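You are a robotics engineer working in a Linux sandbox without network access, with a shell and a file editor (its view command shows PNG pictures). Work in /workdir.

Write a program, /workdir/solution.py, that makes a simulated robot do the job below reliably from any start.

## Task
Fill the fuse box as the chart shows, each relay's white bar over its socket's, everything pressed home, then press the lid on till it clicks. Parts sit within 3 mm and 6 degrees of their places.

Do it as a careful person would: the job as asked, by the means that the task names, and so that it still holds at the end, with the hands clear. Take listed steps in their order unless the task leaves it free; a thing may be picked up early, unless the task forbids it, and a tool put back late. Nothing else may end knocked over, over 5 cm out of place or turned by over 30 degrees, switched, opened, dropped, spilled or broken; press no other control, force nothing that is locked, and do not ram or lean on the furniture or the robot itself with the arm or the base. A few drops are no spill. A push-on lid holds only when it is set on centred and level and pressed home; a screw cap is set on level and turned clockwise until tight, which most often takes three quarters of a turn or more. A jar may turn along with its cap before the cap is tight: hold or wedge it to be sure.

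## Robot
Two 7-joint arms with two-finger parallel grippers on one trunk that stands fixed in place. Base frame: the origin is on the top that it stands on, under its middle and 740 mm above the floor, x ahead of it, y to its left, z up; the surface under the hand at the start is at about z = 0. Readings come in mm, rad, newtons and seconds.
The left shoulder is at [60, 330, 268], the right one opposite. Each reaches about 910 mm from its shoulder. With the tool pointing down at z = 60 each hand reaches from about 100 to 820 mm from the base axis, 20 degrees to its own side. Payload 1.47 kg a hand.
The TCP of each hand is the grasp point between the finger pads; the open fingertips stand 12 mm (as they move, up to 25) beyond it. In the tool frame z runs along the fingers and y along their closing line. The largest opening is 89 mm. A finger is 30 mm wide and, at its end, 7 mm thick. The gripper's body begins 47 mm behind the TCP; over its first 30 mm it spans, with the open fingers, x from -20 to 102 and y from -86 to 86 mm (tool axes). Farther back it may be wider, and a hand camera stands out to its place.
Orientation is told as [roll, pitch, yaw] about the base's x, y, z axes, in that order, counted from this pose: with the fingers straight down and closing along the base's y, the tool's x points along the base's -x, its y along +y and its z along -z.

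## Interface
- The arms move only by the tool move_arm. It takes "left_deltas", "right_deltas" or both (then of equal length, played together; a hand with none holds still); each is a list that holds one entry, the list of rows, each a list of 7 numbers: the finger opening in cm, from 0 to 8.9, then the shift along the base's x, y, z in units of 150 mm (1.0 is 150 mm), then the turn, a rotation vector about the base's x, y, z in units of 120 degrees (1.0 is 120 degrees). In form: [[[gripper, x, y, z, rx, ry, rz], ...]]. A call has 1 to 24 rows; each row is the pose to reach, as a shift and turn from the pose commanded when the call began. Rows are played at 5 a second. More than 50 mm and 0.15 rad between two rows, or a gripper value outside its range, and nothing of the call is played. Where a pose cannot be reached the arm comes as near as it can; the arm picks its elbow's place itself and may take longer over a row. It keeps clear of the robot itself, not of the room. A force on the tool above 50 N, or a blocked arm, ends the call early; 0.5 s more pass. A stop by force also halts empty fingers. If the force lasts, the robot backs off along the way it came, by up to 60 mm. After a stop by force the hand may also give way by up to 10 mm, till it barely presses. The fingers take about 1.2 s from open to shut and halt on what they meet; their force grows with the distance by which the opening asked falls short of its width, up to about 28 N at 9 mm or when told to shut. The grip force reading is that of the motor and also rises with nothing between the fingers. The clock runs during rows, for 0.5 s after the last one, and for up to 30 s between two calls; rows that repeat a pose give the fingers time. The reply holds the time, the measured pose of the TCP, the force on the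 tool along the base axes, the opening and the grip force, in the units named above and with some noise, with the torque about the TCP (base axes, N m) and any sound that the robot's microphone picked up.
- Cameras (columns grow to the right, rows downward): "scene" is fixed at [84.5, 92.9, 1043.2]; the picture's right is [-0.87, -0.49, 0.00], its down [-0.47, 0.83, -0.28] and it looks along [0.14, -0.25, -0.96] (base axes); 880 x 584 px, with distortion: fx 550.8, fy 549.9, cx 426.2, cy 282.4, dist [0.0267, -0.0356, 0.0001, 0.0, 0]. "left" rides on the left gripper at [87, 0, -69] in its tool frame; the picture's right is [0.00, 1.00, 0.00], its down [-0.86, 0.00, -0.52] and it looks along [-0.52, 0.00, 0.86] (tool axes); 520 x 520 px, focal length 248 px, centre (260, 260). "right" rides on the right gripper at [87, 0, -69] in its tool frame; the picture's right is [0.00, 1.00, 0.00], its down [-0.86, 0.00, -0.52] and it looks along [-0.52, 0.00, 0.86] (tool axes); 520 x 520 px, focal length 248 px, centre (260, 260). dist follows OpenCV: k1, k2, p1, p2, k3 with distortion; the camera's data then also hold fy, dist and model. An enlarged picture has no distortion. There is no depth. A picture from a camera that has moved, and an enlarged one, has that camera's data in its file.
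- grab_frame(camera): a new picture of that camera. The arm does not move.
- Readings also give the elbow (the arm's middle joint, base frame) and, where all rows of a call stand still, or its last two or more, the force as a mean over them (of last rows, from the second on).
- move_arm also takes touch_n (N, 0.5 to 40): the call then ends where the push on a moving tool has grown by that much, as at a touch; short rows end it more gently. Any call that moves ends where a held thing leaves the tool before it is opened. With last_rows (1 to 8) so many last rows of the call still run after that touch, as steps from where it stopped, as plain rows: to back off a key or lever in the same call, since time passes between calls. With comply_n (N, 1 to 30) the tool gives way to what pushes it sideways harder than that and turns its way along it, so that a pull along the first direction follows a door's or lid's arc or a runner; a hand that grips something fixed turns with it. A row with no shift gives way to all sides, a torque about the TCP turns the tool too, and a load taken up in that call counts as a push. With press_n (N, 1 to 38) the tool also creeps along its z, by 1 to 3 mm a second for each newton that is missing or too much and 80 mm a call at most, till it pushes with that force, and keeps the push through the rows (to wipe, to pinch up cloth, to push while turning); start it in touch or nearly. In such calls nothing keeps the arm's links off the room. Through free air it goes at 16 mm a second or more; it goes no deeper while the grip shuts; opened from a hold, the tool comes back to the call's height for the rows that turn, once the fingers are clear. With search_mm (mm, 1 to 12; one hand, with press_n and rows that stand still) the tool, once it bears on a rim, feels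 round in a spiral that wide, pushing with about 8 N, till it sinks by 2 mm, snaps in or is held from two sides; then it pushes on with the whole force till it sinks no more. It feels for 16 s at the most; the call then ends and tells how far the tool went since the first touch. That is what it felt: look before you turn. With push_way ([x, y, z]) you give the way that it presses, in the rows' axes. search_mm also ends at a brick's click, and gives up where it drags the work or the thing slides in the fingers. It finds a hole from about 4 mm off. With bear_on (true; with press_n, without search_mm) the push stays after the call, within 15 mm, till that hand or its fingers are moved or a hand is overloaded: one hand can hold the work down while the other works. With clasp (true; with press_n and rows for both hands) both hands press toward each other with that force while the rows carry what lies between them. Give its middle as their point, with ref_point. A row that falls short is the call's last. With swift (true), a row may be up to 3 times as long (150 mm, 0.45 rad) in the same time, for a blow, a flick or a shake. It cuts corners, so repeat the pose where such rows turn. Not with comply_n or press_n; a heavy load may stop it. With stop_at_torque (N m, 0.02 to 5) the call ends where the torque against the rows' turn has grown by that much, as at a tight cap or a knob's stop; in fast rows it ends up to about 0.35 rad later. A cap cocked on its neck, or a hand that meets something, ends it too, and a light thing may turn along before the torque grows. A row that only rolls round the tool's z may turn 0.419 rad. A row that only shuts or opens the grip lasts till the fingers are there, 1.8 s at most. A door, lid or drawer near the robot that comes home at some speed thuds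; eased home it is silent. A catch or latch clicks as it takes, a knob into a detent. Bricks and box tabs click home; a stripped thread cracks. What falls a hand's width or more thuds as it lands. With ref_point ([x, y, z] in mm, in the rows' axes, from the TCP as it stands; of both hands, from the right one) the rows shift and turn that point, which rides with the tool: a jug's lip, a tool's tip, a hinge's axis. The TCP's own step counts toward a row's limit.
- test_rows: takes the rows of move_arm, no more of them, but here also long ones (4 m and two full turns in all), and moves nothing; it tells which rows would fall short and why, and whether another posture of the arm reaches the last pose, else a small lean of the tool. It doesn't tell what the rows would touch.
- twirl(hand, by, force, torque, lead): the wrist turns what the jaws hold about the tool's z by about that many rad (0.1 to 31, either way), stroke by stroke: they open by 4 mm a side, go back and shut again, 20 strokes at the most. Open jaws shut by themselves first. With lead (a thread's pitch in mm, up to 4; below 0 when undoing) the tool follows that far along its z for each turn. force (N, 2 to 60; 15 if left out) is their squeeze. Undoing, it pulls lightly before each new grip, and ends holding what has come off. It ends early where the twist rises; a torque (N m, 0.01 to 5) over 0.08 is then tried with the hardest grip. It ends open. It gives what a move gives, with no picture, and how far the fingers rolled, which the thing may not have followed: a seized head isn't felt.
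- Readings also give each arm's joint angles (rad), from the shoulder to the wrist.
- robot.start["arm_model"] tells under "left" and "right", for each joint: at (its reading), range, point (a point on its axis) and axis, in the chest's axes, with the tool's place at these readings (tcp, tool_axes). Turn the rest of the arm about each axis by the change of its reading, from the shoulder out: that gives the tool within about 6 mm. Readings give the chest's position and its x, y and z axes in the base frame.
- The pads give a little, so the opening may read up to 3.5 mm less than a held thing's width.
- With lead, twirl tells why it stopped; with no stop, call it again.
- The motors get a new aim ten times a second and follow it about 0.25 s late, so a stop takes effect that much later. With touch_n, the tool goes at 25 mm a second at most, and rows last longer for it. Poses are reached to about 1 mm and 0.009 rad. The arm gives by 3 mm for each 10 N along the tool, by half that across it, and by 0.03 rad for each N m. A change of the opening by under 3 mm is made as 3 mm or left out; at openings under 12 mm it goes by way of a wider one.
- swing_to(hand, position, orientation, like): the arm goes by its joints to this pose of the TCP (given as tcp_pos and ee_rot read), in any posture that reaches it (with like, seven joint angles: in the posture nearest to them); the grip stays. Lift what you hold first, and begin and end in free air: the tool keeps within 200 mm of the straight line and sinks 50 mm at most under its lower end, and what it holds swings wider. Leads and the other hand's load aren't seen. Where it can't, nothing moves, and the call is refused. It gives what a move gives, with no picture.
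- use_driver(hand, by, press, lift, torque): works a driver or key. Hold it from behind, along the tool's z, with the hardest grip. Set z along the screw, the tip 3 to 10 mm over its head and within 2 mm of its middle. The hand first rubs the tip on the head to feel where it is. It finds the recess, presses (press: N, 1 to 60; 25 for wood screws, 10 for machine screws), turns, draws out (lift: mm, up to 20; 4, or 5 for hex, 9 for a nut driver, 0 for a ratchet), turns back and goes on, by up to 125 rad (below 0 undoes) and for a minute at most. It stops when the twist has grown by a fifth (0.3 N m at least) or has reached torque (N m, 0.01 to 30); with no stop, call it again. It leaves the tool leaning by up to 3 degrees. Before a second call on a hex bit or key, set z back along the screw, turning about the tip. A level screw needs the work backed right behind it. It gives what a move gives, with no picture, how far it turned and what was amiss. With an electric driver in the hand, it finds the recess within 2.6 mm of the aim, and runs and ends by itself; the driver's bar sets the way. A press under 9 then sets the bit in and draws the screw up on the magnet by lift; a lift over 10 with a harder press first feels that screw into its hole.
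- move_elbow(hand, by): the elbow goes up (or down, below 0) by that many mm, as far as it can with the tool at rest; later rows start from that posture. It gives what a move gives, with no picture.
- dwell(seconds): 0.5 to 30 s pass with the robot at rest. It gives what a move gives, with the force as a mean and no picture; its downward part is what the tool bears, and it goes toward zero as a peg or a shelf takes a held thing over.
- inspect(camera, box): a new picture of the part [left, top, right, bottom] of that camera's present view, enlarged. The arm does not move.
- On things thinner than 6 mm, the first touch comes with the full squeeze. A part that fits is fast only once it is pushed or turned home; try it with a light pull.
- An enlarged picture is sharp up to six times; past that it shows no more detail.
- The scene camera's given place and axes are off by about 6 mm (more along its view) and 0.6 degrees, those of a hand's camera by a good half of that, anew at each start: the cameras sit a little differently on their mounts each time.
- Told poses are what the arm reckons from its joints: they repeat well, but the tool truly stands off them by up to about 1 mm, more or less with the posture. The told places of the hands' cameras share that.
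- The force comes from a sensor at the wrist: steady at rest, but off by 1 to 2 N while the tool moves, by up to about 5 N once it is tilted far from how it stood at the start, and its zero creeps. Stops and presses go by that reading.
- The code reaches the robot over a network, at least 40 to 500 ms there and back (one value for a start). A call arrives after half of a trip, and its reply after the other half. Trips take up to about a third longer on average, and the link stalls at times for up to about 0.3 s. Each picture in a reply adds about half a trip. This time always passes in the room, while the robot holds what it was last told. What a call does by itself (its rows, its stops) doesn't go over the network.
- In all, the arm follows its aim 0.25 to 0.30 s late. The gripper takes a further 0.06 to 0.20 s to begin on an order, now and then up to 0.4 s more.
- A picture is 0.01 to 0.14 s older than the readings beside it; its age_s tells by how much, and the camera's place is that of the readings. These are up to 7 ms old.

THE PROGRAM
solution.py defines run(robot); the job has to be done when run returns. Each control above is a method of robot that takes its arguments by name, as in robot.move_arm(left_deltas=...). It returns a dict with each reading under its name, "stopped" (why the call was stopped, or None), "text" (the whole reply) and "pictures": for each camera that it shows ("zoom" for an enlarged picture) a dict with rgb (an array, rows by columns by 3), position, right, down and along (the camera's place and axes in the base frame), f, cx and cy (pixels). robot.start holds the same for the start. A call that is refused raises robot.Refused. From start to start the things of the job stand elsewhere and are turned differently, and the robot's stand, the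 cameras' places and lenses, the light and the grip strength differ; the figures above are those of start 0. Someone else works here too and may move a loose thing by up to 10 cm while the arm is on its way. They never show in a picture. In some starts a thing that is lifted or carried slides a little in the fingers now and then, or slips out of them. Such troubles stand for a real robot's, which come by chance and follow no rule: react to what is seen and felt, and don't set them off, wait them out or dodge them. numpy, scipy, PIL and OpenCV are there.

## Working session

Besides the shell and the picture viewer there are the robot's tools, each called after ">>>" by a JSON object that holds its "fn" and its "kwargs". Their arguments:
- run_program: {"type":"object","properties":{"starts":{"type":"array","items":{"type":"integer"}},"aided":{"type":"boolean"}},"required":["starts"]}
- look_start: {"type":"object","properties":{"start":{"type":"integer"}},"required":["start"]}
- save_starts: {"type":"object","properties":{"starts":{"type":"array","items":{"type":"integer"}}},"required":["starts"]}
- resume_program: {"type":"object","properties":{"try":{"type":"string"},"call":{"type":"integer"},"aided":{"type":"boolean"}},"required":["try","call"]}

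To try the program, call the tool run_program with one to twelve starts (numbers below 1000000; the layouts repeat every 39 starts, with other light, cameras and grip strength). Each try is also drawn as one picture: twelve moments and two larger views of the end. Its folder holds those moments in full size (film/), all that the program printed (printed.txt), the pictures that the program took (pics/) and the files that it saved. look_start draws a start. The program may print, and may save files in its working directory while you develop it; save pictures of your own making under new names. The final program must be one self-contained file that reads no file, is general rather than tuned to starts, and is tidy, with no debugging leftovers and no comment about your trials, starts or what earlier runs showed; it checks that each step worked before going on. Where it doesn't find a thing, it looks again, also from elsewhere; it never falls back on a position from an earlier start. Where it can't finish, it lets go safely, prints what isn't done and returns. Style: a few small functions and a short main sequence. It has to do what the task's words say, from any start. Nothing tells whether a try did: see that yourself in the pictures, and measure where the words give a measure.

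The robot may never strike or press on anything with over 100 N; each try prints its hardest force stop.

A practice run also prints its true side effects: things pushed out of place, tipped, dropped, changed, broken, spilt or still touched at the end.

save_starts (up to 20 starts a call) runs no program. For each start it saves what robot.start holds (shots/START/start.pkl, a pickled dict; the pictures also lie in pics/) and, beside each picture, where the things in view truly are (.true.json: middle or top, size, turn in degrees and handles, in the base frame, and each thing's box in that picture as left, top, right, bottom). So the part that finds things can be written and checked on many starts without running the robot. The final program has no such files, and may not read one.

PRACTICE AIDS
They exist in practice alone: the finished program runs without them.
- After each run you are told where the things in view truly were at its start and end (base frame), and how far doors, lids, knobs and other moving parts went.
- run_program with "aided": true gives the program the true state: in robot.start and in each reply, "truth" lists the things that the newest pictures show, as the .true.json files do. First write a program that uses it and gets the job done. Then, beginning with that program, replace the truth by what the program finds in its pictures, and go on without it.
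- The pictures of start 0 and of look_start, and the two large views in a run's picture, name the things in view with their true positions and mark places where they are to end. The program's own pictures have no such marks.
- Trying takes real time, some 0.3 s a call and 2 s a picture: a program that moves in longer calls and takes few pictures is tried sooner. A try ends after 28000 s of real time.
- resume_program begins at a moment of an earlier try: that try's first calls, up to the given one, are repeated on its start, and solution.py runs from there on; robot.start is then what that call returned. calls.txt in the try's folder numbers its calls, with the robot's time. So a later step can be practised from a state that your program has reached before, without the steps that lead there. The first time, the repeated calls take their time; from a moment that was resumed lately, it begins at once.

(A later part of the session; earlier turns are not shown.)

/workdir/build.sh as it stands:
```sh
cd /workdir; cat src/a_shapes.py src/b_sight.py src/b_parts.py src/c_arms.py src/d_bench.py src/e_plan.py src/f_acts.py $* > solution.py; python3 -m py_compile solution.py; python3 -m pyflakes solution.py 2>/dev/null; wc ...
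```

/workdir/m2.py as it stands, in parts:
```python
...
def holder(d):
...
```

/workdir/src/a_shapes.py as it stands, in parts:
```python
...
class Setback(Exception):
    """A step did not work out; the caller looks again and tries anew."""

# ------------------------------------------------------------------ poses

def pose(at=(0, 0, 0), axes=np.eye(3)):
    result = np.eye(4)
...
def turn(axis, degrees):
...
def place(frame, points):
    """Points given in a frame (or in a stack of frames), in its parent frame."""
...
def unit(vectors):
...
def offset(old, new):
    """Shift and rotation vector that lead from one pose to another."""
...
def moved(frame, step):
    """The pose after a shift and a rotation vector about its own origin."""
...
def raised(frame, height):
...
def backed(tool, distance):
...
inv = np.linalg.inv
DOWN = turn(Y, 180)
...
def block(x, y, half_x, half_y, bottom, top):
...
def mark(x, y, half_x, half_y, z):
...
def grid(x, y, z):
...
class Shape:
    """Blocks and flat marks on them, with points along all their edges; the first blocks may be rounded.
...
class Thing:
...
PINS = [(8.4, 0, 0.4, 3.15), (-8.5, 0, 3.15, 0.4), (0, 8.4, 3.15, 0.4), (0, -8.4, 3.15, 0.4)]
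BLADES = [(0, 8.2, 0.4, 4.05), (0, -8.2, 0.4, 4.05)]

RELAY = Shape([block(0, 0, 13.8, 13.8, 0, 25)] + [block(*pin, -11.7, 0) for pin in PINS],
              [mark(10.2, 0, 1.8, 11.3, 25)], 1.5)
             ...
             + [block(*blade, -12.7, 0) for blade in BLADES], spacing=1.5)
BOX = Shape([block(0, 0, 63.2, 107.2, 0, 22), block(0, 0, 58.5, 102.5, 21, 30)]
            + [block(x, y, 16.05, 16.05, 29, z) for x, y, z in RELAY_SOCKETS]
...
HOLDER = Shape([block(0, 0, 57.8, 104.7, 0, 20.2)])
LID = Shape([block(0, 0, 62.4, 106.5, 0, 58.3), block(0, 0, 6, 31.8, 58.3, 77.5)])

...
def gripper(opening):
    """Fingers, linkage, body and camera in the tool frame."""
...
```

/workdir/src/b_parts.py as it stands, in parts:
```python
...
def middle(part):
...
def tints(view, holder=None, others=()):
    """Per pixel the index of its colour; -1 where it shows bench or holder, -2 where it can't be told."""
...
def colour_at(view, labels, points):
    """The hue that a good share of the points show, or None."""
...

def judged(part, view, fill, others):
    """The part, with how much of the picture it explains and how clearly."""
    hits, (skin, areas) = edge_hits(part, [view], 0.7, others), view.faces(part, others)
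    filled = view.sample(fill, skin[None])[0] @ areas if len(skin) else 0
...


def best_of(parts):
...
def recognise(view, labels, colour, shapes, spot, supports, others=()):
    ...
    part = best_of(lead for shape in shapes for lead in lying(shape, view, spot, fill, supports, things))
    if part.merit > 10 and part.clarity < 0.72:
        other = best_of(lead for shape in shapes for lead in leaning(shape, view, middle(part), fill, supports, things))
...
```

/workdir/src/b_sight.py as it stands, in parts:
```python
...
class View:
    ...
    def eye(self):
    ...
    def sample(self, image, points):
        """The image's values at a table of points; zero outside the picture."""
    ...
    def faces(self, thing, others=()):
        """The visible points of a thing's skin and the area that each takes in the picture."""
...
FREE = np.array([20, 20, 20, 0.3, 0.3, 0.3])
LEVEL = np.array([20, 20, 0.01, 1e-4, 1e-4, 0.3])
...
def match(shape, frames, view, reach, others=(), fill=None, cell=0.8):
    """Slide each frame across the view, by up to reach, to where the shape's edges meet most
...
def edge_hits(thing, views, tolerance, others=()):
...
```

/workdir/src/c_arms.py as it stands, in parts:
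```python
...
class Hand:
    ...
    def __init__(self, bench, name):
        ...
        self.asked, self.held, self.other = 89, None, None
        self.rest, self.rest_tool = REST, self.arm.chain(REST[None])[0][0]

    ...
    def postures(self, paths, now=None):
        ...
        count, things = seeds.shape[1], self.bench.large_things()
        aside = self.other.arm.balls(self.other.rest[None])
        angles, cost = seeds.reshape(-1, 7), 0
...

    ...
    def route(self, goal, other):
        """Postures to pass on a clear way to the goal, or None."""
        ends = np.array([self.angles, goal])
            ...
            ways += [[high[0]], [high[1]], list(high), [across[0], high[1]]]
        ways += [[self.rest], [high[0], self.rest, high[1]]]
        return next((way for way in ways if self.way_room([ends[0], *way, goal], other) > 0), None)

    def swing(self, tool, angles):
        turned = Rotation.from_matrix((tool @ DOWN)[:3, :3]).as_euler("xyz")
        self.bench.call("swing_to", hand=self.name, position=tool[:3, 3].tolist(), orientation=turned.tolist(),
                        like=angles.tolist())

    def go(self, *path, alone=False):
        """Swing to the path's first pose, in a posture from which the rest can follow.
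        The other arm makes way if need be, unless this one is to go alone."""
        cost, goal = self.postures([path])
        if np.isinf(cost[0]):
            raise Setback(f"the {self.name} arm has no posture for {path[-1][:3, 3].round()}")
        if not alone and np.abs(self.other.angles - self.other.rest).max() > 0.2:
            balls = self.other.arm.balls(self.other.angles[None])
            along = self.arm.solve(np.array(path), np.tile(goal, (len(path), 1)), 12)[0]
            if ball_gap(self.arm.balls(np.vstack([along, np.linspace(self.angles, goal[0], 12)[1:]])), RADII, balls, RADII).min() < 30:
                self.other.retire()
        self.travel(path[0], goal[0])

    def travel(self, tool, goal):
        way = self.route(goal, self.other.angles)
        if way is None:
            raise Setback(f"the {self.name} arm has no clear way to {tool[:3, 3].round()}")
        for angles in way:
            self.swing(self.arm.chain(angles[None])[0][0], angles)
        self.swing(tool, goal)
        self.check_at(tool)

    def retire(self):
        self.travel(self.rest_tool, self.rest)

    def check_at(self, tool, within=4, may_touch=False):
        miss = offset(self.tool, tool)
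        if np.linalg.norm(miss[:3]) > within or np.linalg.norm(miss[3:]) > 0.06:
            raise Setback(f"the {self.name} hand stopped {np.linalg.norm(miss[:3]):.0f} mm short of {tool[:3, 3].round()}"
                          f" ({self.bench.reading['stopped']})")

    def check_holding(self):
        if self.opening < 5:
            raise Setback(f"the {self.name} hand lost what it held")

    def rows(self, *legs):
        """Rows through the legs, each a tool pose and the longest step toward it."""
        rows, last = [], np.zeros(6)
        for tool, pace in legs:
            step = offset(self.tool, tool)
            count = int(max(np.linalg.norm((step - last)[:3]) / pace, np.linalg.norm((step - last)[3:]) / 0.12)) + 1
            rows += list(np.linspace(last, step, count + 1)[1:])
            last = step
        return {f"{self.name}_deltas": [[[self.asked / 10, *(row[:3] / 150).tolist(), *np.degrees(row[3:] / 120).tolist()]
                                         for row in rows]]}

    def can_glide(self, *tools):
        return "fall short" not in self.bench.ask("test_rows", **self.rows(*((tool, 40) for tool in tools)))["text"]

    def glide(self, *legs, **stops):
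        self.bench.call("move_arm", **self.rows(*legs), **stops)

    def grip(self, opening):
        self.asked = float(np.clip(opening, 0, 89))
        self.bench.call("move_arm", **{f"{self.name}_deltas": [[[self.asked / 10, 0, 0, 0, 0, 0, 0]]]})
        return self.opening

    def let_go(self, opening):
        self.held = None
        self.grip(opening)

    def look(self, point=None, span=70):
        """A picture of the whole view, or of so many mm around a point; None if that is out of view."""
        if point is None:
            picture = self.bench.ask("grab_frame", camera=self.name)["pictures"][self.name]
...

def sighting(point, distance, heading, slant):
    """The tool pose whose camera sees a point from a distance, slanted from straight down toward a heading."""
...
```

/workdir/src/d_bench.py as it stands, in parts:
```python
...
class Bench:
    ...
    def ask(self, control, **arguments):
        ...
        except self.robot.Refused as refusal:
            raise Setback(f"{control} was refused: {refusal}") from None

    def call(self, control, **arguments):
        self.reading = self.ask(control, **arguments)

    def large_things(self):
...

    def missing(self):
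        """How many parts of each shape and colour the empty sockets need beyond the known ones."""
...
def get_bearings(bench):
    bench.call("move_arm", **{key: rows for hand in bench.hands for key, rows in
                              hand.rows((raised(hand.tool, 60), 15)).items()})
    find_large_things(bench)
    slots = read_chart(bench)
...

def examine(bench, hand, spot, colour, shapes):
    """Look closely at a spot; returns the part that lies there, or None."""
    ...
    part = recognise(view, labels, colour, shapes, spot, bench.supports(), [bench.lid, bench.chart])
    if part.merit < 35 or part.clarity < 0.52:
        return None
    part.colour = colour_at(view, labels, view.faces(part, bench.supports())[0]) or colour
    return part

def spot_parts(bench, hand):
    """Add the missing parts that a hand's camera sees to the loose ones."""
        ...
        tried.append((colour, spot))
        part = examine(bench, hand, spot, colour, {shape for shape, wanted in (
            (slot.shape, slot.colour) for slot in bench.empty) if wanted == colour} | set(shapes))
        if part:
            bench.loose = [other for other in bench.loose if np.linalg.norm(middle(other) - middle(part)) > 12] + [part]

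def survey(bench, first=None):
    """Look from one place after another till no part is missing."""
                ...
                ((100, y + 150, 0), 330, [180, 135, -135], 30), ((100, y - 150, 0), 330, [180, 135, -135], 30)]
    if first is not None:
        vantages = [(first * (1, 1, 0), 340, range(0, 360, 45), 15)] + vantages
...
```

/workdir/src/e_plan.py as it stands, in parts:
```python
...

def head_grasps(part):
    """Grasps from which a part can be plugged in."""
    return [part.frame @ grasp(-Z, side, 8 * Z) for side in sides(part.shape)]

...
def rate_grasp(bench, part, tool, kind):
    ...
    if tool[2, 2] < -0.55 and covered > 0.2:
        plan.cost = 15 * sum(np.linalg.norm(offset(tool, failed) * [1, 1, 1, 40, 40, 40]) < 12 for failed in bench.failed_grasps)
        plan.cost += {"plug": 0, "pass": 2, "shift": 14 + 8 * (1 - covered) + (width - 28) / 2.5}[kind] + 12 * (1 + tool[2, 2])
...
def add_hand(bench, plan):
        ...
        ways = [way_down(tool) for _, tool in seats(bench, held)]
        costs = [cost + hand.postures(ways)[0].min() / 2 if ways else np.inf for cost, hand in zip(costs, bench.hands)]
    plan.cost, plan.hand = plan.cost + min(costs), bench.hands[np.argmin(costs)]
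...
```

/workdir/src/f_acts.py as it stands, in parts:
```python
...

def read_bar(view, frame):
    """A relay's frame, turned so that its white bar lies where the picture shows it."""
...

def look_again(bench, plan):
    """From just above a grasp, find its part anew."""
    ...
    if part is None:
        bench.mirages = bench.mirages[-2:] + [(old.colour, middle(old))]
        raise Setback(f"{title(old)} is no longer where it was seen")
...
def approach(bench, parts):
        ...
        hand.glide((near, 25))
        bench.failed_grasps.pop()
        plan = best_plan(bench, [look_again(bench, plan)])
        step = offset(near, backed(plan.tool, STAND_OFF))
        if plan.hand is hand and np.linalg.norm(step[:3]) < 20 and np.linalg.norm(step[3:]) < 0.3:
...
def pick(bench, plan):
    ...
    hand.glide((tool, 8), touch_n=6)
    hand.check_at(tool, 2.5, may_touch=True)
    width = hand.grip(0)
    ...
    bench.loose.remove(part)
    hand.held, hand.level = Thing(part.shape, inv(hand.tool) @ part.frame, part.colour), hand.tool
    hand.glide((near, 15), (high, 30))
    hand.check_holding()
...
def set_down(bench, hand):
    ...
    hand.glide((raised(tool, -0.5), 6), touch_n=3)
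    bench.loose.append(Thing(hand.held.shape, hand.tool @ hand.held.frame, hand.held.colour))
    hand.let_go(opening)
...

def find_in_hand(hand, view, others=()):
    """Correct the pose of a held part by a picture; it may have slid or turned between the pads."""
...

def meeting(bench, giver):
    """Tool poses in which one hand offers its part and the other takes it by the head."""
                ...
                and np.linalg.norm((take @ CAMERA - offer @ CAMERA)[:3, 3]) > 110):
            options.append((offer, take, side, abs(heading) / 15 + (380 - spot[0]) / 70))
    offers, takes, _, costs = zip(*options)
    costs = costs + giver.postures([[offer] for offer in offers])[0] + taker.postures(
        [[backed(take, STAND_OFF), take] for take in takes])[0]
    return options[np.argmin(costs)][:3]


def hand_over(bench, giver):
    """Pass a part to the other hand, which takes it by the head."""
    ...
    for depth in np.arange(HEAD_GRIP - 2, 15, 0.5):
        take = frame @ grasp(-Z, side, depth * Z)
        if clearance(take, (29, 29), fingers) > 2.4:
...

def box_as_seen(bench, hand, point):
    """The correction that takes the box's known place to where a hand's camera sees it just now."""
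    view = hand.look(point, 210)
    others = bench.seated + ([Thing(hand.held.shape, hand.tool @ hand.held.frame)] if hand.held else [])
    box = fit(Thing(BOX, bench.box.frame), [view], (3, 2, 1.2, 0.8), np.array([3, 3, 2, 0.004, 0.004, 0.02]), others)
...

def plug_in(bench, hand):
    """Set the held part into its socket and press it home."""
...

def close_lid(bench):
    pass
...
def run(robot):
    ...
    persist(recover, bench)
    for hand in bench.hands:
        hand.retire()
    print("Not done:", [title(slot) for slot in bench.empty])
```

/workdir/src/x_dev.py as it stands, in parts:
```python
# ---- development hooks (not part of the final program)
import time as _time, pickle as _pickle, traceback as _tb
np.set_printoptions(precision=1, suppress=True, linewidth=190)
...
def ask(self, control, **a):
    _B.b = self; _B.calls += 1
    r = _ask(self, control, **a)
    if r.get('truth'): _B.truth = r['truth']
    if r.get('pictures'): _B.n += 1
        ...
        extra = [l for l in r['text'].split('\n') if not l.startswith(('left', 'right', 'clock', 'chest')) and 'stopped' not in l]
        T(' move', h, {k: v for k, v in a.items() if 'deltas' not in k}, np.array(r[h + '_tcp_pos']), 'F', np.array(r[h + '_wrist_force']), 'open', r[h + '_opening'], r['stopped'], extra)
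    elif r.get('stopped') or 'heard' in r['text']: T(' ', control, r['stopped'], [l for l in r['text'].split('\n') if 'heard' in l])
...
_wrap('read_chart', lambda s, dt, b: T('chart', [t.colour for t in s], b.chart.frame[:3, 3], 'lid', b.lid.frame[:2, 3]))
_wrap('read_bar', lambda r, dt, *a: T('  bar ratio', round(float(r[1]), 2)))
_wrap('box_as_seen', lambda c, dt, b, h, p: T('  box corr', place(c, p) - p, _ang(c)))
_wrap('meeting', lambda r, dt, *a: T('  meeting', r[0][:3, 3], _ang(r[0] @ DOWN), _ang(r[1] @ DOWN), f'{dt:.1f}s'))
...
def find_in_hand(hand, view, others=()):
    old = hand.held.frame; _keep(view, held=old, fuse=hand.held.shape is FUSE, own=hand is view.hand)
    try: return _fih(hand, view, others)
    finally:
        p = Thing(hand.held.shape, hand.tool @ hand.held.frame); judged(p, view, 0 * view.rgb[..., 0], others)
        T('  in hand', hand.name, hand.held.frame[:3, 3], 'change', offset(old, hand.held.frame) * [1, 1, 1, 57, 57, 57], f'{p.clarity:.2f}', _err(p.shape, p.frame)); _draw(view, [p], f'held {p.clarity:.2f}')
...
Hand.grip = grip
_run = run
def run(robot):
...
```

View /workdir/v/a.jpg

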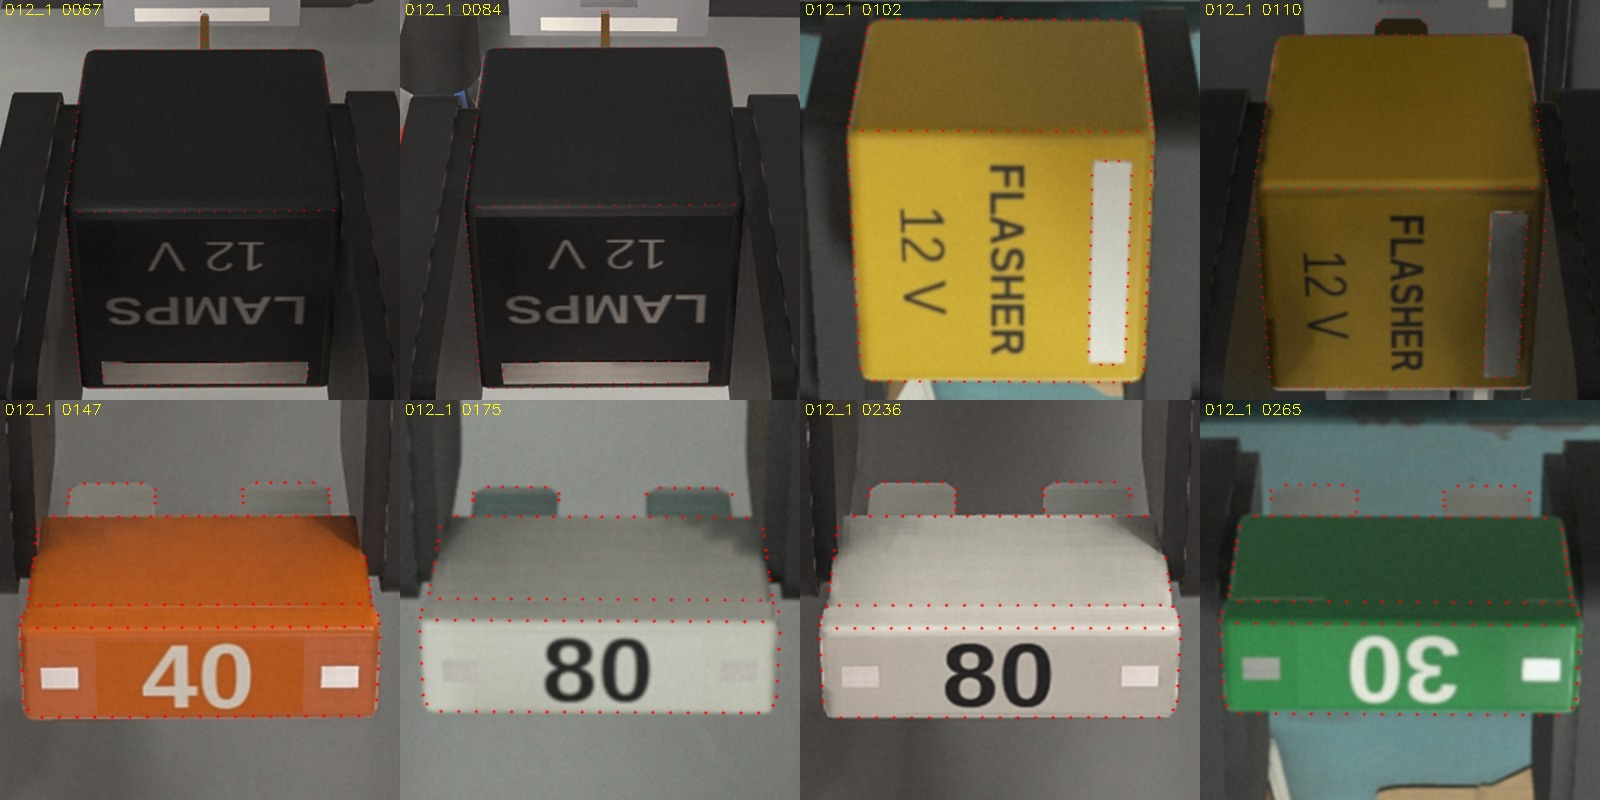

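```bash
cd /workdir; python3 - <<'E'
import re
def sub(f,a,b):
    s=open(f).read(); assert a in s,(f,a); open(f,'w').write(s.replace(a,b))
def between(f,a,b,new):
    s=open(f).read(); i=s.index(a); j=s.index(b,i) if b else len(s); open(f,'w').write(s[:i]+new+s[j:])
f='src/a_shapes.py'
between(f,'RELAY = Shape(','BOX = Shape(','''RELAY = Shape([block(0, 0, 14, 14, 0, 25.1)] + [block(*pin, -11.9, 0) for pin in PINS],
              [mark(10.2, 0, 1.8, 11.25, 25.6)], 1.5, [0.8])
FUSE = Shape([block(0, 0, 3.65, 14.45, 0, 21.1), block(0, 0, 4.5, 14.55, 17.5, 21.6)]
             + [block(*blade, -12.6, 0) for blade in BLADES], [], 1.5, [0.9, 0.8])
''')
sub(f,'''

# ------------------------------------------------------------------ poses''','''

class NoWay(Setback):
    """An arm finds no way to where it is to go; it has not been stopped."""


# ------------------------------------------------------------------ poses''')
f='src/c_arms.py'
between(f,'    def swing(self','    def rows(self','''    def swing(self, tool, angles):
        turned = Rotation.from_matrix((tool @ DOWN)[:3, :3]).as_euler("xyz")
        self.bench.call("swing_to", hand=self.name, position=tool[:3, 3].tolist(), orientation=turned.tolist(),
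                        like=angles.tolist())
        self.check_at(tool, 6)

    def travel(self, tool, goal):
        """Swing along a clear route. If there is none, edge into the open for another try and return False."""
        try:
            for angles in self.route(goal, self.other.angles):
                self.swing(self.arm.chain(angles[None])[0][0], angles)
            self.swing(tool, goal)
        except NoWay:
            self.glide((eased(self.tool, 60), 30))
            return False
        return True

    def go(self, *path, alone=False):
        """Bring the tool to the path's first pose, in a posture from which the rest can follow.
        The other arm makes way if need be, unless this one is to go alone."""
        for ease in (0, 70, 140):
            entry = eased(path[0], ease)
            cost, goal = self.postures([[entry, *path]])
            if np.isinf(cost[0]):
                continue
            along = self.arm.solve(np.array(path), np.tile(goal, (len(path), 1)), 12)[0]
            mine = self.arm.balls(np.vstack([along, np.linspace(self.angles, goal[0], 12)[1:]]))
            if not alone and (ease or ball_gap(mine, RADII, self.other.arm.balls(self.other.angles[None]), RADII).min() < 30):
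                self.other.retire()
            if self.travel(entry, goal[0]):
                return self.glide((path[0], 35)) if ease else None
        raise NoWay(f"the {self.name} arm finds no way to {path[-1][:3, 3].round()}")

    def retire(self):
        if np.abs(self.angles - REST).max() > 0.2 and not any(self.travel(self.rest_tool, REST) for _ in range(4)):
            raise NoWay(f"the {self.name} arm can't make way")

    def check_at(self, tool, within):
        miss = offset(self.tool, tool)
        if np.linalg.norm(miss[:3]) > within or np.linalg.norm(miss[3:]) > 0.06:
            raise Setback(f"the {self.name} hand is {np.linalg.norm(miss[:3]):.0f} mm short of {tool[:3, 3].round()}")

''')
between(f,'    def glide(self','    def grip(self','''    def glide(self, *legs, **stops):
        """Move along straight lines, in as many calls as the rows need."""
        rows, start = self.rows(*legs), np.eye(4)
        for first in range(0, len(rows), 24):
            self.bench.call("move_arm", **self.deltas(offset(start, rows[first:first + 24])), **stops)
            start = rows[min(first + 24, len(rows)) - 1]
            if self.bench.reading["stopped"]:
                break

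    def press(self, force, **options):
        """Push along the tool; tells whether something was heard to catch."""
        self.bench.call("move_arm", **self.deltas(np.zeros((8, 6))), press_n=force, **options)
        return any(sound in self.bench.reading["text"].partition("heard")[2] for sound in ("snap", "click"))

''')
between(f,'    def rows(self','    def glide(self','''    def rows(self, *legs):
        """Shifts and turns from here through the legs, each a tool pose and the longest step toward it."""
        rows, last = [], self.tool
        for tool, pace in legs:
            step = offset(last, tool)
            count = int(max(np.linalg.norm(step[:3]) / pace, np.linalg.norm(step[3:]) / 0.12)) + 1
            rows += list(moved(last, np.outer(np.arange(1, count + 1) / count, step)))
            last = tool
        return moved(np.eye(4), offset(self.tool, np.array(rows)))

    def deltas(self, steps):
        return {f"{self.name}_deltas": [[[self.asked / 10, *(step[:3] / 150).tolist(), *np.degrees(step[3:] / 120).tolist()]
                                         for step in steps]]}

    def can_glide(self, *tools):
        steps = offset(self.tool, np.array(tools))
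        return "fall short" not in self.bench.ask("test_rows", **self.deltas(steps))["text"]

''')
sub(f,'''        self.bench.call("move_arm", **{f"{self.name}_deltas": [[[self.asked / 10, 0, 0, 0, 0, 0, 0]]]})
''','''        self.bench.call("move_arm", **self.deltas(np.zeros((1, 6))))
''')
sub(f,'''        """Postures to pass on a clear way to the goal, or None."""''','''        """Postures to pass on a clear way to the goal."""''')
sub(f,'''        ways += [[self.rest], [high[0], self.rest, high[1]]]
        return next((way for way in ways if self.way_room([ends[0], *way, goal], other) > 0), None)
''','''        for way in ways + [[REST], [high[0], REST, high[1]]]:
            if self.way_room([ends[0], *way, goal], other) > 0:
                return way
        raise NoWay
''')
sub(f,'self.rest, self.rest_tool = REST, self.arm','self.rest_tool = self.arm')
sub(f,'self.other.rest[None]','REST[None]')
sub(f,'''def sighting(''','''def eased(tool, distance):
    """The tool, shifted toward the open space over the middle of the bench."""
    way = np.array([380, tool[1, 3], max(340, tool[2, 3] + 30)]) - tool[:3, 3]
    return pose(unit(way) * min(distance, np.linalg.norm(way))) @ tool


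def sighting(''')
f='src/d_bench.py'
sub(f,'''            raise Setback(f"{control} was refused: {refusal}") from None
''','''            raise NoWay(f"{control} was refused: {refusal}") from None
''')
sub(f,'''        self.reading = self.ask(control, **arguments)
''','''        """Move, and check that nothing stopped the arm unasked and that the hands still hold what they held."""
        self.reading = self.ask(control, **arguments)
        if self.reading["stopped"] and not {"touch_n", "press_n"} & set(arguments):
            raise Setback(self.reading["stopped"])
        for hand in self.hands:
            if hand.held and hand.opening < 5:
                self.last_place, hand.held = hand.tool[:3, 3], None
                raise Setback(f"the {hand.name} hand lost what it held")
''')
sub(f,'''    bench.call("move_arm", **{key: rows for hand in bench.hands for key, rows in
                              hand.rows((raised(hand.tool, 60), 15)).items()})
''','''    for hand in bench.hands:
        hand.glide((eased(hand.tool, 100), 35))
''')
sub(f,'''    if part.merit < 35 or part.clarity < 0.52:
        return None
''','''    if part.merit < 35 + 40 * strict or part.clarity < 0.52 + 0.1 * strict:
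        return None
''')
sub(f,'def examine(bench, hand, spot, colour, shapes):','def examine(bench, hand, spot, colour, shapes, strict=False):')
sub(f,'def spot_parts(bench, hand):','def spot_parts(bench, hand, strict):')
sub(f,'''        part = examine(bench, hand, spot, colour, {shape for shape, wanted in (
            (slot.shape, slot.colour) for slot in bench.empty) if wanted == colour} | set(shapes))
''','''        shapes += [slot.shape for slot in bench.empty if slot.colour == colour]
        part = examine(bench, hand, spot, colour, set(shapes), strict)
''')
between(f,'    if first is not None:',None,'''    if bench.last_place is not None:
        vantages = [(bench.last_place * (1, 1, 0), 340, range(0, 360, 45), 15)] + vantages
    for count, vantage in enumerate(vantages):
        hand = bench.missing() and glance(bench.hands, *vantage)
        if hand:
            spot_parts(bench, hand, strict=count < 5)
    if bench.missing():
        bench.mirages = []
''')
sub(f,'def survey(bench, first=None):','def survey(bench):')
sub('src/b_parts.py','''    if part.merit > 10 and part.clarity < 0.72:''','''    if part.merit > 15 and part.clarity < 0.72:''')

f='src/f_acts.py'
s=open(f).read(); s=re.sub(r'    \w+\.check_holding\(\)\n','',s); open(f,'w').write(s)
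sub(f,'bench.mirages = bench.mirages[-2:] + [(old.colour, middle(old))]','bench.mirages.append((old.colour, middle(old)))')
sub(f,'''        bench.failed_grasps.pop()
        plan = best_plan(bench, [look_again(bench, plan)])
''','''        part = look_again(bench, plan)
        bench.failed_grasps.pop()
        plan = best_plan(bench, [part])
''')
sub(f,', 2.5, may_touch=True)',', 2.5)')
between(f,'def read_bar','def look_again','''def bar_turn(view, relay):
    """The quarter turn after which a relay's white bar lies where the picture shows it."""
    turns = [turn(Z, yaw) for yaw in (0, 90, 180, 270)]
    points = place(relay.frame @ np.array(turns), grid([9.6, 10.2, 10.8], np.linspace(-7, 7, 8), 25.6))
    return turns[np.argmax(np.median(view.sample(view.rgb, points).min(2), 1))]


''')
between(f,'def find_in_hand','def meeting','''def find_in_hand(hand, view):
    """Correct a held part's pose and colour by a picture; it may have slid or turned between the pads."""
    held, tool, centre, blank = hand.held, hand.tool, pose(hand.held.shape.centre), 0 * view.rgb[..., 0]
    ray = unit((tool @ held.frame)[:3, 3] - view.eye[:3, 3])
    frames = [moved(tool @ held.frame @ centre, np.r_[slide * ray, np.radians(angle) * tool[:3, 1]]) @ inv(centre)
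              for angle in range(-25, 26, 5) for slide in (-6, -3, 0, 3, 6)]
    leads = [Thing(held.shape, tool @ held.frame)] + match(held.shape, frames, view, 9, cell=0.5)[:5]
    part = best_of(judged(fit(lead, [view], (1.5, 1, 0.7, 0.5), FREE / 5), view, blank, (), 0.4) for lead in leads)
    if part.clarity < 0.45:
        raise Setback(f"{title(held)} does not show clearly in the {hand.name} hand")
    if held.shape is RELAY:
        part.frame = part.frame @ bar_turn(view, part)
        fit(part, [view], (0.7, 0.5), FREE / 5)
    held.frame, held.colour = inv(tool) @ part.frame, colour_at(view, tints(view), view.faces(part)[0]) or held.colour


''')
sub('src/b_parts.py','def judged(part, view, fill, others):','def judged(part, view, fill, others, tolerance=0.7):')
sub('src/b_parts.py','edge_hits(part, [view], 0.7, others)','edge_hits(part, [view], tolerance, others)')
sub(f,'''            options.append((offer, take, side, abs(heading) / 15 + (380 - spot[0]) / 70))
    offers, takes, _, costs = zip(*options)
''','''            options.append((offer, take, abs(heading) / 15 + (380 - spot[0]) / 70))
    offers, takes, costs = zip(*options)
''')
sub(f,'[[backed(take, STAND_OFF), take] for take in takes]','[[backed(take, 120), take] for take in takes]')
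sub(f,'return options[np.argmin(costs)][:3]','return options[np.argmin(costs)][:2]')
between(f,'def hand_over','def box_as_seen','''def nearest(tools, tool):
    return min(tools, key=lambda other: np.linalg.norm(offset(tool, other)[3:]))


def hand_over(bench, giver):
    """Pass a part to the other hand, which takes it by the head."""
    taker, (offer, take) = giver.other, meeting(bench, giver)
    giver.go(offer)
    taker.go(backed(take, 120), take, alone=True)
    taker.asked = 42
    taker.glide((backed(take, STAND_OFF), 25))
    find_in_hand(giver, taker.look(middle(giver.load), 75))
    for depth in np.arange(HEAD_GRIP - 2, 17, 0.5):
        take = nearest(head_grasps(giver.load, depth), take)
        if clearance(take, (29, 29), [Thing(gripper(29), giver.tool)]) > 2.4:
            break
    taker.glide((backed(take, 25), 20))
    taker.glide((take, 8), touch_n=8)
    if abs(taker.grip(0) - giver.opening) > 2.5:
        raise Setback(f"the {taker.name} hand did not get hold of {title(giver.held)}")
    taker.take(giver.load, DOWN)
    giver.let_go(44)
    giver.glide((backed(giver.tool, 40), 15), (backed(giver.tool, 120), 30))
    return taker


''')
sub(f,'''    hand.held, hand.level = Thing(part.shape, inv(hand.tool) @ part.frame, part.colour), hand.tool
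''','''    hand.take(part, hand.tool)
''')
sub(f,'Thing(hand.held.shape, hand.tool @ hand.held.frame, hand.held.colour))','hand.load)')
sub(f,'[Thing(hand.held.shape, hand.tool @ hand.held.frame)] if','[hand.load] if')
sub('src/c_arms.py','''    def let_go(self''','''    def take(self, thing, level):
        """Note a thing as held, and a tool pose in which it can be put down."""
        self.held, self.level = Thing(thing.shape, inv(self.tool) @ thing.frame, thing.colour), level

    @property
    def load(self):
        return Thing(self.held.shape, self.tool @ self.held.frame, self.held.colour)

    def let_go(self''')
sub('src/e_plan.py','''def head_grasps(part):''','''def head_grasps(part, depth=8):''')
sub('src/e_plan.py','grasp(-Z, side, 8 * Z)','grasp(-Z, side, depth * Z)')
between(f,'def plug_in',None,'''def line_up(bench, hand):
    """Bring the held part over a socket for it; returns the socket and the tool pose that seats the part."""
    for _ in range(2):
        options = seats(bench, hand.held)
        if not options:
            break
        slot, tool = options[np.argmin(hand.postures([way_down(tool) for _, tool in options])[0])]
        seat, (high, near, _) = tool @ hand.held.frame, way_down(tool)
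        if np.linalg.norm(offset(hand.tool, near)[:2]) > 20 or hand.tool[2, 3] > near[2, 3] + 5:
            hand.go(high, near, tool)
        hand.glide((raised(tool, 45), 25))
        find_in_hand(hand, hand.look(place(hand.load.frame, 4 * Z), 60))
        exact = box_as_seen(bench, hand, seat[:3, 3] + 20 * Z) @ seat @ inv(hand.held.frame)
        if (hand.held.colour == slot.colour and np.linalg.norm(offset(tool, exact)[3:]) < 0.45
                and clearance(exact, (37, 29), [bench.box, *bench.seated]) > 1):
            return slot, exact
        hand.glide((raised(high, 10), 30))
    raise Setback(f"{title(hand.held)} can't be lined up with a socket")


def push_in(hand, tool):
    """Lower the held part into the socket below it, feeling for the slots if it lands beside them.
    Tells whether it snapped home."""
    hand.glide((raised(tool, 28), 10), (raised(tool, 15), 7))
    hand.glide((raised(tool, 7), 2), touch_n=6)
    snapped = hand.press(20) if hand.tool[2, 3] - tool[2, 3] < 9.3 else hand.press(20, search_mm=4.5)
    if not snapped and hand.tool[2, 3] - tool[2, 3] > 7.5:
        raise Setback(f"{title(hand.held)} did not go into its socket")
    return snapped


def press_home(hand, slot):
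    """Press on the part in a socket with shut fingers, and feel whether it is all the way in."""
    home = nearest(head_grasps(slot, slot.shape.high[:, 2].max()), hand.tool)
    hand.grip(0)
    for force in (28, 36):
        hand.glide((raised(home, 12), 15))
        hand.glide((raised(home, -4), 3), touch_n=5)
        if hand.tool[2, 3] < home[2, 3] - 2.5:
            break
        if hand.press(force) or hand.tool[2, 3] < home[2, 3] + 1.2:
            return hand.glide((raised(home, 30), 15))
    raise Setback(f"{title(slot)} is not home in its socket")


def plug_in(bench, hand):
    """Set the held part into its socket and press it home."""
    slot, tool = line_up(bench, hand)
    snapped = push_in(hand, tool)
    bench.last_place = middle(slot)
    hand.let_go(round(hand.opening + 9))
    hand.glide((raised(tool, 45), 15))
    if not snapped:
        press_home(hand, slot)
    bench.empty.remove(slot)
    bench.seated.append(slot)
    hand.glide((way_down(tool)[0], 30))


def place_next(bench, shape):
    """Take one part of a shape a step nearer to its socket."""
    survey(bench)
    wanted = [slot.colour for slot in bench.empty if slot.shape is shape]
    parts = [part for part in bench.loose if part.shape is shape and part.colour in wanted]
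    if not parts:
        raise Setback("a part is not to be found")
    plan = approach(bench, parts)
    pick(bench, plan)
    if plan.kind == "shift":
        set_down(bench, plan.hand)
    else:
        plug_in(bench, hand_over(bench, plan.hand) if plan.kind == "pass" else plan.hand)


# ---------------------------------------------------------------- the lid

def find_lid(bench):
    """Look at the lid from near by, and search the bench if it isn't where it was."""
    views = []
    for distance, headings in ((330, range(0, 360, 45)), (480, [0, 45, -45]), (480, [90, -90])):
        hand = glance(bench.hands, place(bench.lid.frame, 50 * Z), distance, headings, 20)
        views += [hand.look()] if hand else []
        lid = locate(LID, views, [bench.box, bench.holder])
        if lid:
            bench.lid = lid
            return
    raise Setback("the lid is not to be seen")


def lid_ways(bench):
    """For each grasp on the lid's handle and either way round: the tool's poses from the lid to the box."""
    for side, lean, yaw in itertools.product((X, -X), (0, 15, -15, 28, -28), (0, 180)):
        grip = pose((LID_TOP + 1 + 15 * np.sin(np.radians(abs(lean)))) * Z) @ turn(X, lean) @ grasp(-Z, side, 0 * Z)
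        pick_up, seat = bench.lid.frame @ grip, bench.box.frame @ pose(LID_SEAT * Z) @ turn(Z, yaw) @ grip
        up, over = raised(pick_up, 100), raised(seat, 100 - LID_SEAT)
        out, back = (pose((np.clip(tool[0, 3], 290, 310) - tool[0, 3]) * X) @ tool for tool in (up, over))
        if np.linalg.norm(offset(out, back)[3:]) < 2.2:
            yield abs(lean) / 4, [up, pick_up, up, out, moved(out, offset(out, back) / 2), back, over, seat]


def fit_lid(bench, hand, lid, doubt):
    view = hand.look()
    fit(match(LID, [lid.frame], view, 14, cell=1.5)[0] if doubt is LEVEL else lid, [view], (4, 3, 2, 1.2), doubt)
    return lid


def close_lid(bench):
    """Take the lid by its handle, set it on the box and press till it clicks."""
    find_lid(bench)
    costs, ways = zip(*lid_ways(bench))
    options = [(cost + extra, hand, way) for hand in bench.hands
               for cost, extra, way in zip(hand.postures(ways, ignore=bench.lid)[0], costs, ways)]
    cost, hand, way = min(options, key=lambda option: option[0] + bench.doubts(option[2][1]))
    grip, seat = inv(bench.lid.frame) @ way[1], way[-1] @ inv(way[1]) @ bench.lid.frame
    hand.other.retire()
    hand.go(raised(way[-1], 90))
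    seat = box_as_seen(bench, hand, place(bench.box.frame, 40 * Z)) @ seat
    bench.failed_grasps.append(way[1])
    hand.go(*way, ignore=bench.lid)
    hand.asked = 40
    hand.glide((raised(way[1], 60), 25))
    view = hand.look()
    lid = fit(match(LID, [bench.lid.frame], view, 16, cell=1.5)[0], [view], (5, 3, 2, 1.2))
    if edge_hits(lid, [view], 1.5).mean() < 0.4:
        raise Setback("the lid is no longer where it was seen")
    hand.glide((raised(lid.frame @ grip, 35), 20))
    hand.glide((lid.frame @ grip, 8), touch_n=6)
    hand.check_at(lid.frame @ grip, 2.5)
    if abs(hand.grip(0) - 12) > 3:
        raise Setback("the fingers missed the lid's handle")
    hand.take(lid, hand.tool)
    hand.glide((way[2], 20), *((tool, 30) for tool in way[3:-1]))
    hand.glide((raised(way[-1], 58), 15))
    lid = fit(hand.load, [hand.look()], (6, 4, 2.5, 1.5, 1), FREE / 5)
    hand.take(lid, hand.level)
    tool = seat @ inv(hand.held.frame)
    hand.glide((raised(tool, 56), 10), (raised(tool, 30), 10))
    hand.glide((raised(tool, -1), 3), touch_n=6)
    clicked = hand.press(32, push_way=[0, 0, -1])
    hand.let_go(40)
    hand.glide((raised(tool, 80), 20))
    bench.lid = Thing(LID, seat)
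    if not clicked:
        raise Setback("the lid did not click")


# ----------------------------------------------------------- the whole job

def recover(bench):
    """Bring both hands up and empty, wherever a setback left them."""
    for hand in sorted(bench.hands, key=lambda hand: hand.held is not None):
        if hand.held:
            hand.grip(0)
        elif hand.asked == 0 and hand.opening > 3:
            hand.grip(hand.opening + 12)
        if hand.tool[2, 3] < TRAVEL_HEIGHT - 10 or hand.other.held:
            high, near, _ = way_down(hand.tool)
            hand.glide((near, 15), (high, 30))
        if hand.held:
            set_down(bench, hand)


def persist(bench, step, *arguments, tries=6):
    """Run a step, anew after each setback; tells whether it worked."""
    for _ in range(tries):
        try:
            recover(bench)
            step(bench, *arguments)
            return True
        except Setback as setback:
            print("Setback:", setback)
    return False


def fill_sockets(bench, shape):
    for _ in range(25):
        if not any(slot.shape is shape for slot in bench.empty) or not persist(bench, place_next, shape):
            break


def clear_hands(bench):
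    for hand in bench.hands:
        hand.retire()


def run(robot):
    cv2.setNumThreads(1)
    bench = Bench(robot)
    left_over = ["everything"]
    if persist(bench, get_bearings):
        fill_sockets(bench, RELAY)
        fill_sockets(bench, FUSE)
        left_over = [title(slot) for slot in bench.empty]
        if left_over or not persist(bench, close_lid):
            left_over.append("the lid")
    persist(bench, clear_hands)
    print("Not done: " + ", ".join(left_over) if left_over else "The box is filled and closed.")
''')
between(f,'def fit_lid','def close_lid','')
sub('src/a_shapes.py','LID = Shape([block(0, 0, 62.4, 106.5, 0, 58.3), block(0, 0, 6, 31.8, 58.3, 77.5)])','LID_TOP, LID_SEAT = 58.3, 22\nLID = Shape([block(0, 0, 62.4, 106.5, 0, LID_TOP), block(0, 0, 6, 31.8, LID_TOP, 77.5)])')
sub('src/e_plan.py','15 * sum(np.linalg.norm(offset(tool, failed) * [1, 1, 1, 40, 40, 40]) < 12 for failed in bench.failed_grasps)','bench.doubts(tool)')
sub('src/d_bench.py','''    def missing(self):''','''    def doubts(self, tool):
        """A cost for each grasp like this one that has failed."""
        return 15 * sum(np.linalg.norm(offset(tool, failed) * [1, 1, 1, 40, 40, 40]) < 12 for failed in self.failed_grasps)

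    def missing(self):''')
sub(f,'hand.postures(ways, ignore=bench.lid)','hand.postures(ways)')
sub(f,'hand.go(*way, ignore=bench.lid)','hand.go(*way)')
# dev hooks
f='src/x_dev.py'
sub(f,"_wrap('read_bar', lambda r, dt, *a: T('  bar ratio', round(float(r[1]), 2)))\n","_wrap('find_lid', lambda r, dt, b: T('lid', b.lid.frame[:3, 3], _ang(b.lid.frame), f'{dt:.1f}s'))\n")
sub(f,"def find_in_hand(hand, view, others=()):","def find_in_hand(hand, view):\n    others = ()")
sub(f,"_fih(hand, view, others)","_fih(hand, view)")
sub(f,"judged(p, view, 0 * view.rgb[..., 0], others)","judged(p, view, 0 * view.rgb[..., 0], others, 0.4)")
sub(f,"    r = _ask(self, control, **a)\n","    try: r = _ask(self, control, **a)\n    except Setback as e:\n        _B.calls -= 1; T('  refused', control, a.get('hand'), a.get('position') and np.array(a['position']), 'from', [h.tool[:3, 3] for h in self.hands], str(e)[-60:]); raise\n")
sub(f,"r['stopped'], extra)","(r['stopped'] or '').split('): ')[-1][:40], [e[-40:] for e in extra])")
sub(f,"import time as _time,","import warnings; warnings.simplefilter('ignore')\nimport time as _time,")
sub(f,"_run = run","""_fit = fit
def fit(thing, views, reaches, doubt=LEVEL, others=()):
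    old = thing.frame; r = _fit(thing, views, reaches, doubt, others)
    if thing.shape is LID and reaches[-1] < 2:
        T('  lid fit', r.frame[:3, 3], _ang(r.frame), 'change', offset(old, r.frame) * [1, 1, 1, 57, 57, 57], f'{edge_hits(r, views, 1.5).mean():.2f}', [(t['centre'], t['yaw']) for t in _B.truth if 'lid' in t['name']]); _draw(views[0], [r], 'lid'); _keep(views[0], lid=r.frame)
    return r
_run = run""")
E
cat > src/x_lidonly.py <<'E'

def fill_sockets(bench, shape):
    if shape is RELAY:
        survey(bench); T('MISSING', [c for _, c in bench.missing()])
        _pickle.dump(dict(box=bench.box.frame, holder=bench.holder.frame, lid=bench.lid.frame, chart=bench.chart.frame, parts=[(p.shape is FUSE, p.frame, p.colour) for p in bench.loose]), open('world.pkl', 'wb'))
    bench.empty = []
E
sh build.sh src/x_dev.py src/x_lidonly.py
```

```text
1580 solution.py
```

>>> {"fn": "run_program", "kwargs": {"starts": [0,8,17,29], "aided": true}}

```text
start 0: the program ran to its end; ended at 345 s after 146 calls; force stops 0; side effects: none; picture: runs/013_start0/film.png
truly, at the start (base frame, mm): yellow blade fuse middle [177.0, -285.0, 4.0], turned 180.0 degrees; red blade fuse middle [37.0, 176.0, 4.0], turned -69.0 degrees; green blade fuse middle [294.0, -102.0, 5.0], turned -119.0 degrees; blue blade fuse middle [406.0, -48.0, 4.0], turned 124.0 degrees; orange blade fuse middle [169.0, -321.0, 4.0], turned 4.0 degrees; green blade fuse middle [63.0, -196.0, 4.0], turned 41.0 degrees; white blade fuse middle [440.0, 71.0, 4.0], turned 102.0 degrees; lamp relay middle [85.0, 47.0, 19.0], turned -91.0 degrees; flasher relay middle [184.0, -32.0, 19.0], turned 118.0 degrees; lamp relay middle [389.0, -182.0, 19.0], turned 73.0 degrees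; horn relay middle [454.0, -45.0, 19.0], turned -89.0 degrees; fuse box lid middle [174.0, -462.0, 39.0], turned 179.0 degrees; fuse chart middle [639.0, -270.0, 133.0], turned -99.0 degrees; black wire spool middle [715.0, 90.0, 35.0], turned 90.0 degrees; insulating tape middle [710.0, -600.0, 10.0], turned -90.0 degrees
truly, at the end (base frame, mm): yellow blade fuse middle [177.0, -285.0, 4.0], turned 180.0 degrees; red blade fuse middle [37.0, 176.0, 4.0], turned -69.0 degrees; green blade fuse middle [294.0, -102.0, 5.0], turned -119.0 degrees; blue blade fuse middle [406.0, -48.0, 4.0], turned 124.0 degrees; orange blade fuse middle [169.0, -321.0, 4.0], turned 4.0 degrees; green blade fuse middle [63.0, -196.0, 4.0], turned 41.0 degrees; white blade fuse middle [440.0, 71.0, 4.0], turned 102.0 degrees; lamp relay middle [85.0, 47.0, 19.0], turned -91.0 degrees; flasher relay middle [184.0, -32.0, 19.0], turned 118.0 degrees; lamp relay middle [389.0, -182.0, 19.0], turned 73.0 degrees; horn relay middle [454.0, -45.0, 19.0], turned -89.0 degrees; fuse box lid middle [174.0, -462.0, 39.0], turned 179.0 degrees; notebook middle [660.0, 680.0, 7.0], turned -102.0 degrees; torch middle [700.0, -760.0, 22.0], turned -40.0 degrees; insulating tape middle [710.0, -600.0, 10.0], turned -90.0 degrees
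Setback: the fingers missed the lid's handle
Setback: the fingers missed the lid's handle
Setback: the fingers missed the lid's handle
Setback: the fingers missed the lid's handle
Setback: the fingers missed the lid's handle
Setback: the fingers missed the lid's handle
Not done: the lid
real 432 cpu 124

start 8: the program ran to its end; ended at 268 s after 126 calls; force stops 0; side effects: none; picture: runs/013_start8/film.png
truly, at the start (base frame, mm): yellow blade fuse middle [387.0, 81.0, 4.0], turned -135.0 degrees; red blade fuse middle [375.0, 214.0, 4.0], turned 65.0 degrees; green blade fuse middle [127.0, 154.0, 4.0], turned 1.0 degrees; blue blade fuse middle [110.0, 17.0, 4.0], turned -37.0 degrees; orange blade fuse middle [419.0, 428.0, 4.0], turned -147.0 degrees; green blade fuse middle [354.0, 256.0, 4.0], turned -21.0 degrees; white blade fuse middle [399.0, 301.0, 4.0], turned 56.0 degrees; lamp relay middle [133.0, 264.0, 19.0], turned 101.0 degrees; horn relay middle [389.0, 164.0, 19.0], turned 103.0 degrees; fuse box lid middle [149.0, -152.0, 39.0], turned 165.0 degrees; insulating tape middle [710.0, -300.0, 10.0], turned -90.0 degrees; black wire spool middle [715.0, 390.0, 35.0], turned 90.0 degrees; yellow wire spool middle [735.0, 500.0, 35.0], turned 90.0 degrees; torch middle [700.0, -460.0, 22.0], turned -40.0 degrees; red wire spool middle [720.0, 610.0, 35.0], turned 90.0 degrees; fuse chart middle [526.0, 19.0, 133.0], turned -90.0 degrees
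truly, at the end (base frame, mm): yellow blade fuse middle [387.0, 81.0, 4.0], turned -135.0 degrees; red blade fuse middle [375.0, 214.0, 4.0], turned 65.0 degrees; green blade fuse middle [127.0, 154.0, 4.0], turned 1.0 degrees; blue blade fuse middle [110.0, 17.0, 4.0], turned -37.0 degrees; orange blade fuse middle [419.0, 428.0, 4.0], turned -147.0 degrees; green blade fuse middle [354.0, 256.0, 4.0], turned -21.0 degrees; white blade fuse middle [399.0, 301.0, 4.0], turned 56.0 degrees; lamp relay middle [133.0, 264.0, 19.0], turned 101.0 degrees; flasher relay middle [169.0, 532.0, 19.0], turned 92.0 degrees; lamp relay middle [191.0, 471.0, 14.0], turned -35.0 degrees; horn relay middle [389.0, 164.0, 19.0], turned 103.0 degrees; fuse box lid middle [149.0, -152.0, 39.0], turned 165.0 degrees; red wire spool middle [720.0, 610.0, 35.0], turned 90.0 degrees
Setback: the fingers missed the lid's handle
Setback: the fingers missed the lid's handle
Setback: the fingers missed the lid's handle
Setback: the fingers missed the lid's handle
Setback: the fingers missed the lid's handle
Setback: the fingers missed the lid's handle
Not done: the lid
real 359 cpu 111

start 17: the program ran to its end; ended at 275 s after 122 calls; force stops 0; side effects: none; picture: runs/013_start17/film.png
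truly, at the start (base frame, mm): yellow blade fuse middle [407.0, 143.0, 4.0], turned 96.0 degrees; red blade fuse middle [363.0, 246.0, 4.0], turned -1.0 degrees; blue blade fuse middle [392.0, -63.0, 4.0], turned 153.0 degrees; orange blade fuse middle [133.0, 36.0, 4.0], turned 19.0 degrees; green blade fuse middle [188.0, 176.0, 4.0], turned 106.0 degrees; white blade fuse middle [81.0, 103.0, 4.0], turned 96.0 degrees; lamp relay middle [142.0, 91.0, 19.0], turned 75.0 degrees; flasher relay middle [398.0, 72.0, 19.0], turned -93.0 degrees; lamp relay middle [154.0, 252.0, 19.0], turned 7.0 degrees; fuse box lid middle [173.0, -157.0, 39.0], turned 148.0 degrees; fuse chart middle [595.0, 83.0, 133.0], turned -79.0 degrees; black wire spool middle [715.0, 390.0, 35.0], turned 90.0 degrees; yellow wire spool middle [735.0, 500.0, 35.0], turned 90.0 degrees; red wire spool middle [720.0, 610.0, 35.0], turned 90.0 degrees
truly, at the end (base frame, mm): yellow blade fuse middle [407.0, 143.0, 4.0], turned 96.0 degrees; red blade fuse middle [363.0, 246.0, 4.0], turned -1.0 degrees; green blade fuse middle [158.0, 375.0, 4.0], turned -173.0 degrees; blue blade fuse middle [392.0, -63.0, 4.0], turned 153.0 degrees; orange blade fuse middle [133.0, 36.0, 4.0], turned 19.0 degrees; green blade fuse middle [188.0, 176.0, 4.0], turned 106.0 degrees; white blade fuse middle [81.0, 103.0, 4.0], turned 96.0 degrees; lamp relay middle [142.0, 91.0, 19.0], turned 75.0 degrees; flasher relay middle [398.0, 72.0, 19.0], turned -93.0 degrees; lamp relay middle [154.0, 252.0, 19.0], turned 7.0 degrees; fuse box lid middle [170.0, -160.0, 39.0], turned 148.0 degrees; red wire spool middle [720.0, 610.0, 35.0], turned 90.0 degrees
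Setback: the fingers missed the lid's handle
Setback: the fingers missed the lid's handle
Setback: the fingers missed the lid's handle
Setback: the fingers missed the lid's handle
Setback: the fingers missed the lid's handle
Setback: the fingers missed the lid's handle
Not done: the lid
real 354 cpu 106

start 29: the program ran to its end; ended at 254 s after 126 calls; force stops 0; side effects: none; picture: runs/013_start29/film.png
truly, at the start (base frame, mm): yellow blade fuse middle [367.0, -163.0, 4.0], turned -93.0 degrees; red blade fuse middle [411.0, 195.0, 4.0], turned 172.0 degrees; green blade fuse middle [383.0, 12.0, 4.0], turned 56.0 degrees; blue blade fuse middle [111.0, -177.0, 4.0], turned -139.0 degrees; orange blade fuse middle [159.0, 82.0, 4.0], turned -8.0 degrees; green blade fuse middle [469.0, 88.0, 4.0], turned 156.0 degrees; lamp relay middle [163.0, -29.0, 14.0], turned 168.0 degrees; flasher relay middle [121.0, 180.0, 19.0], turned 141.0 degrees; lamp relay middle [298.0, -6.0, 19.0], turned -73.0 degrees; horn relay middle [412.0, -51.0, 19.0], turned 147.0 degrees; fuse box lid middle [286.0, -400.0, 39.0], turned -70.0 degrees; fuse chart middle [573.0, -211.0, 133.0], turned -76.0 degrees
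truly, at the end (base frame, mm): yellow blade fuse middle [367.0, -163.0, 4.0], turned -93.0 degrees; red blade fuse middle [411.0, 195.0, 4.0], turned 172.0 degrees; green blade fuse middle [383.0, 12.0, 4.0], turned 56.0 degrees; blue blade fuse middle [111.0, -177.0, 4.0], turned -139.0 degrees; orange blade fuse middle [159.0, 82.0, 4.0], turned -8.0 degrees; green blade fuse middle [469.0, 88.0, 4.0], turned 156.0 degrees; lamp relay middle [163.0, -29.0, 14.0], turned 168.0 degrees; flasher relay middle [121.0, 180.0, 19.0], turned 141.0 degrees; lamp relay middle [298.0, -6.0, 19.0], turned -73.0 degrees; horn relay middle [412.0, -51.0, 19.0], turned 147.0 degrees; fuse box lid middle [283.0, -401.0, 39.0], turned -71.0 degrees; torch middle [700.0, -660.0, 22.0], turned -40.0 degrees
Setback: the fingers missed the lid's handle
Setback: the lid is no longer where it was seen
Setback: the fingers missed the lid's handle
Setback: the fingers missed the lid's handle
Setback: the fingers missed the lid's handle
Setback: the fingers missed the lid's handle
Not done: the lid
real 339 cpu 97
```

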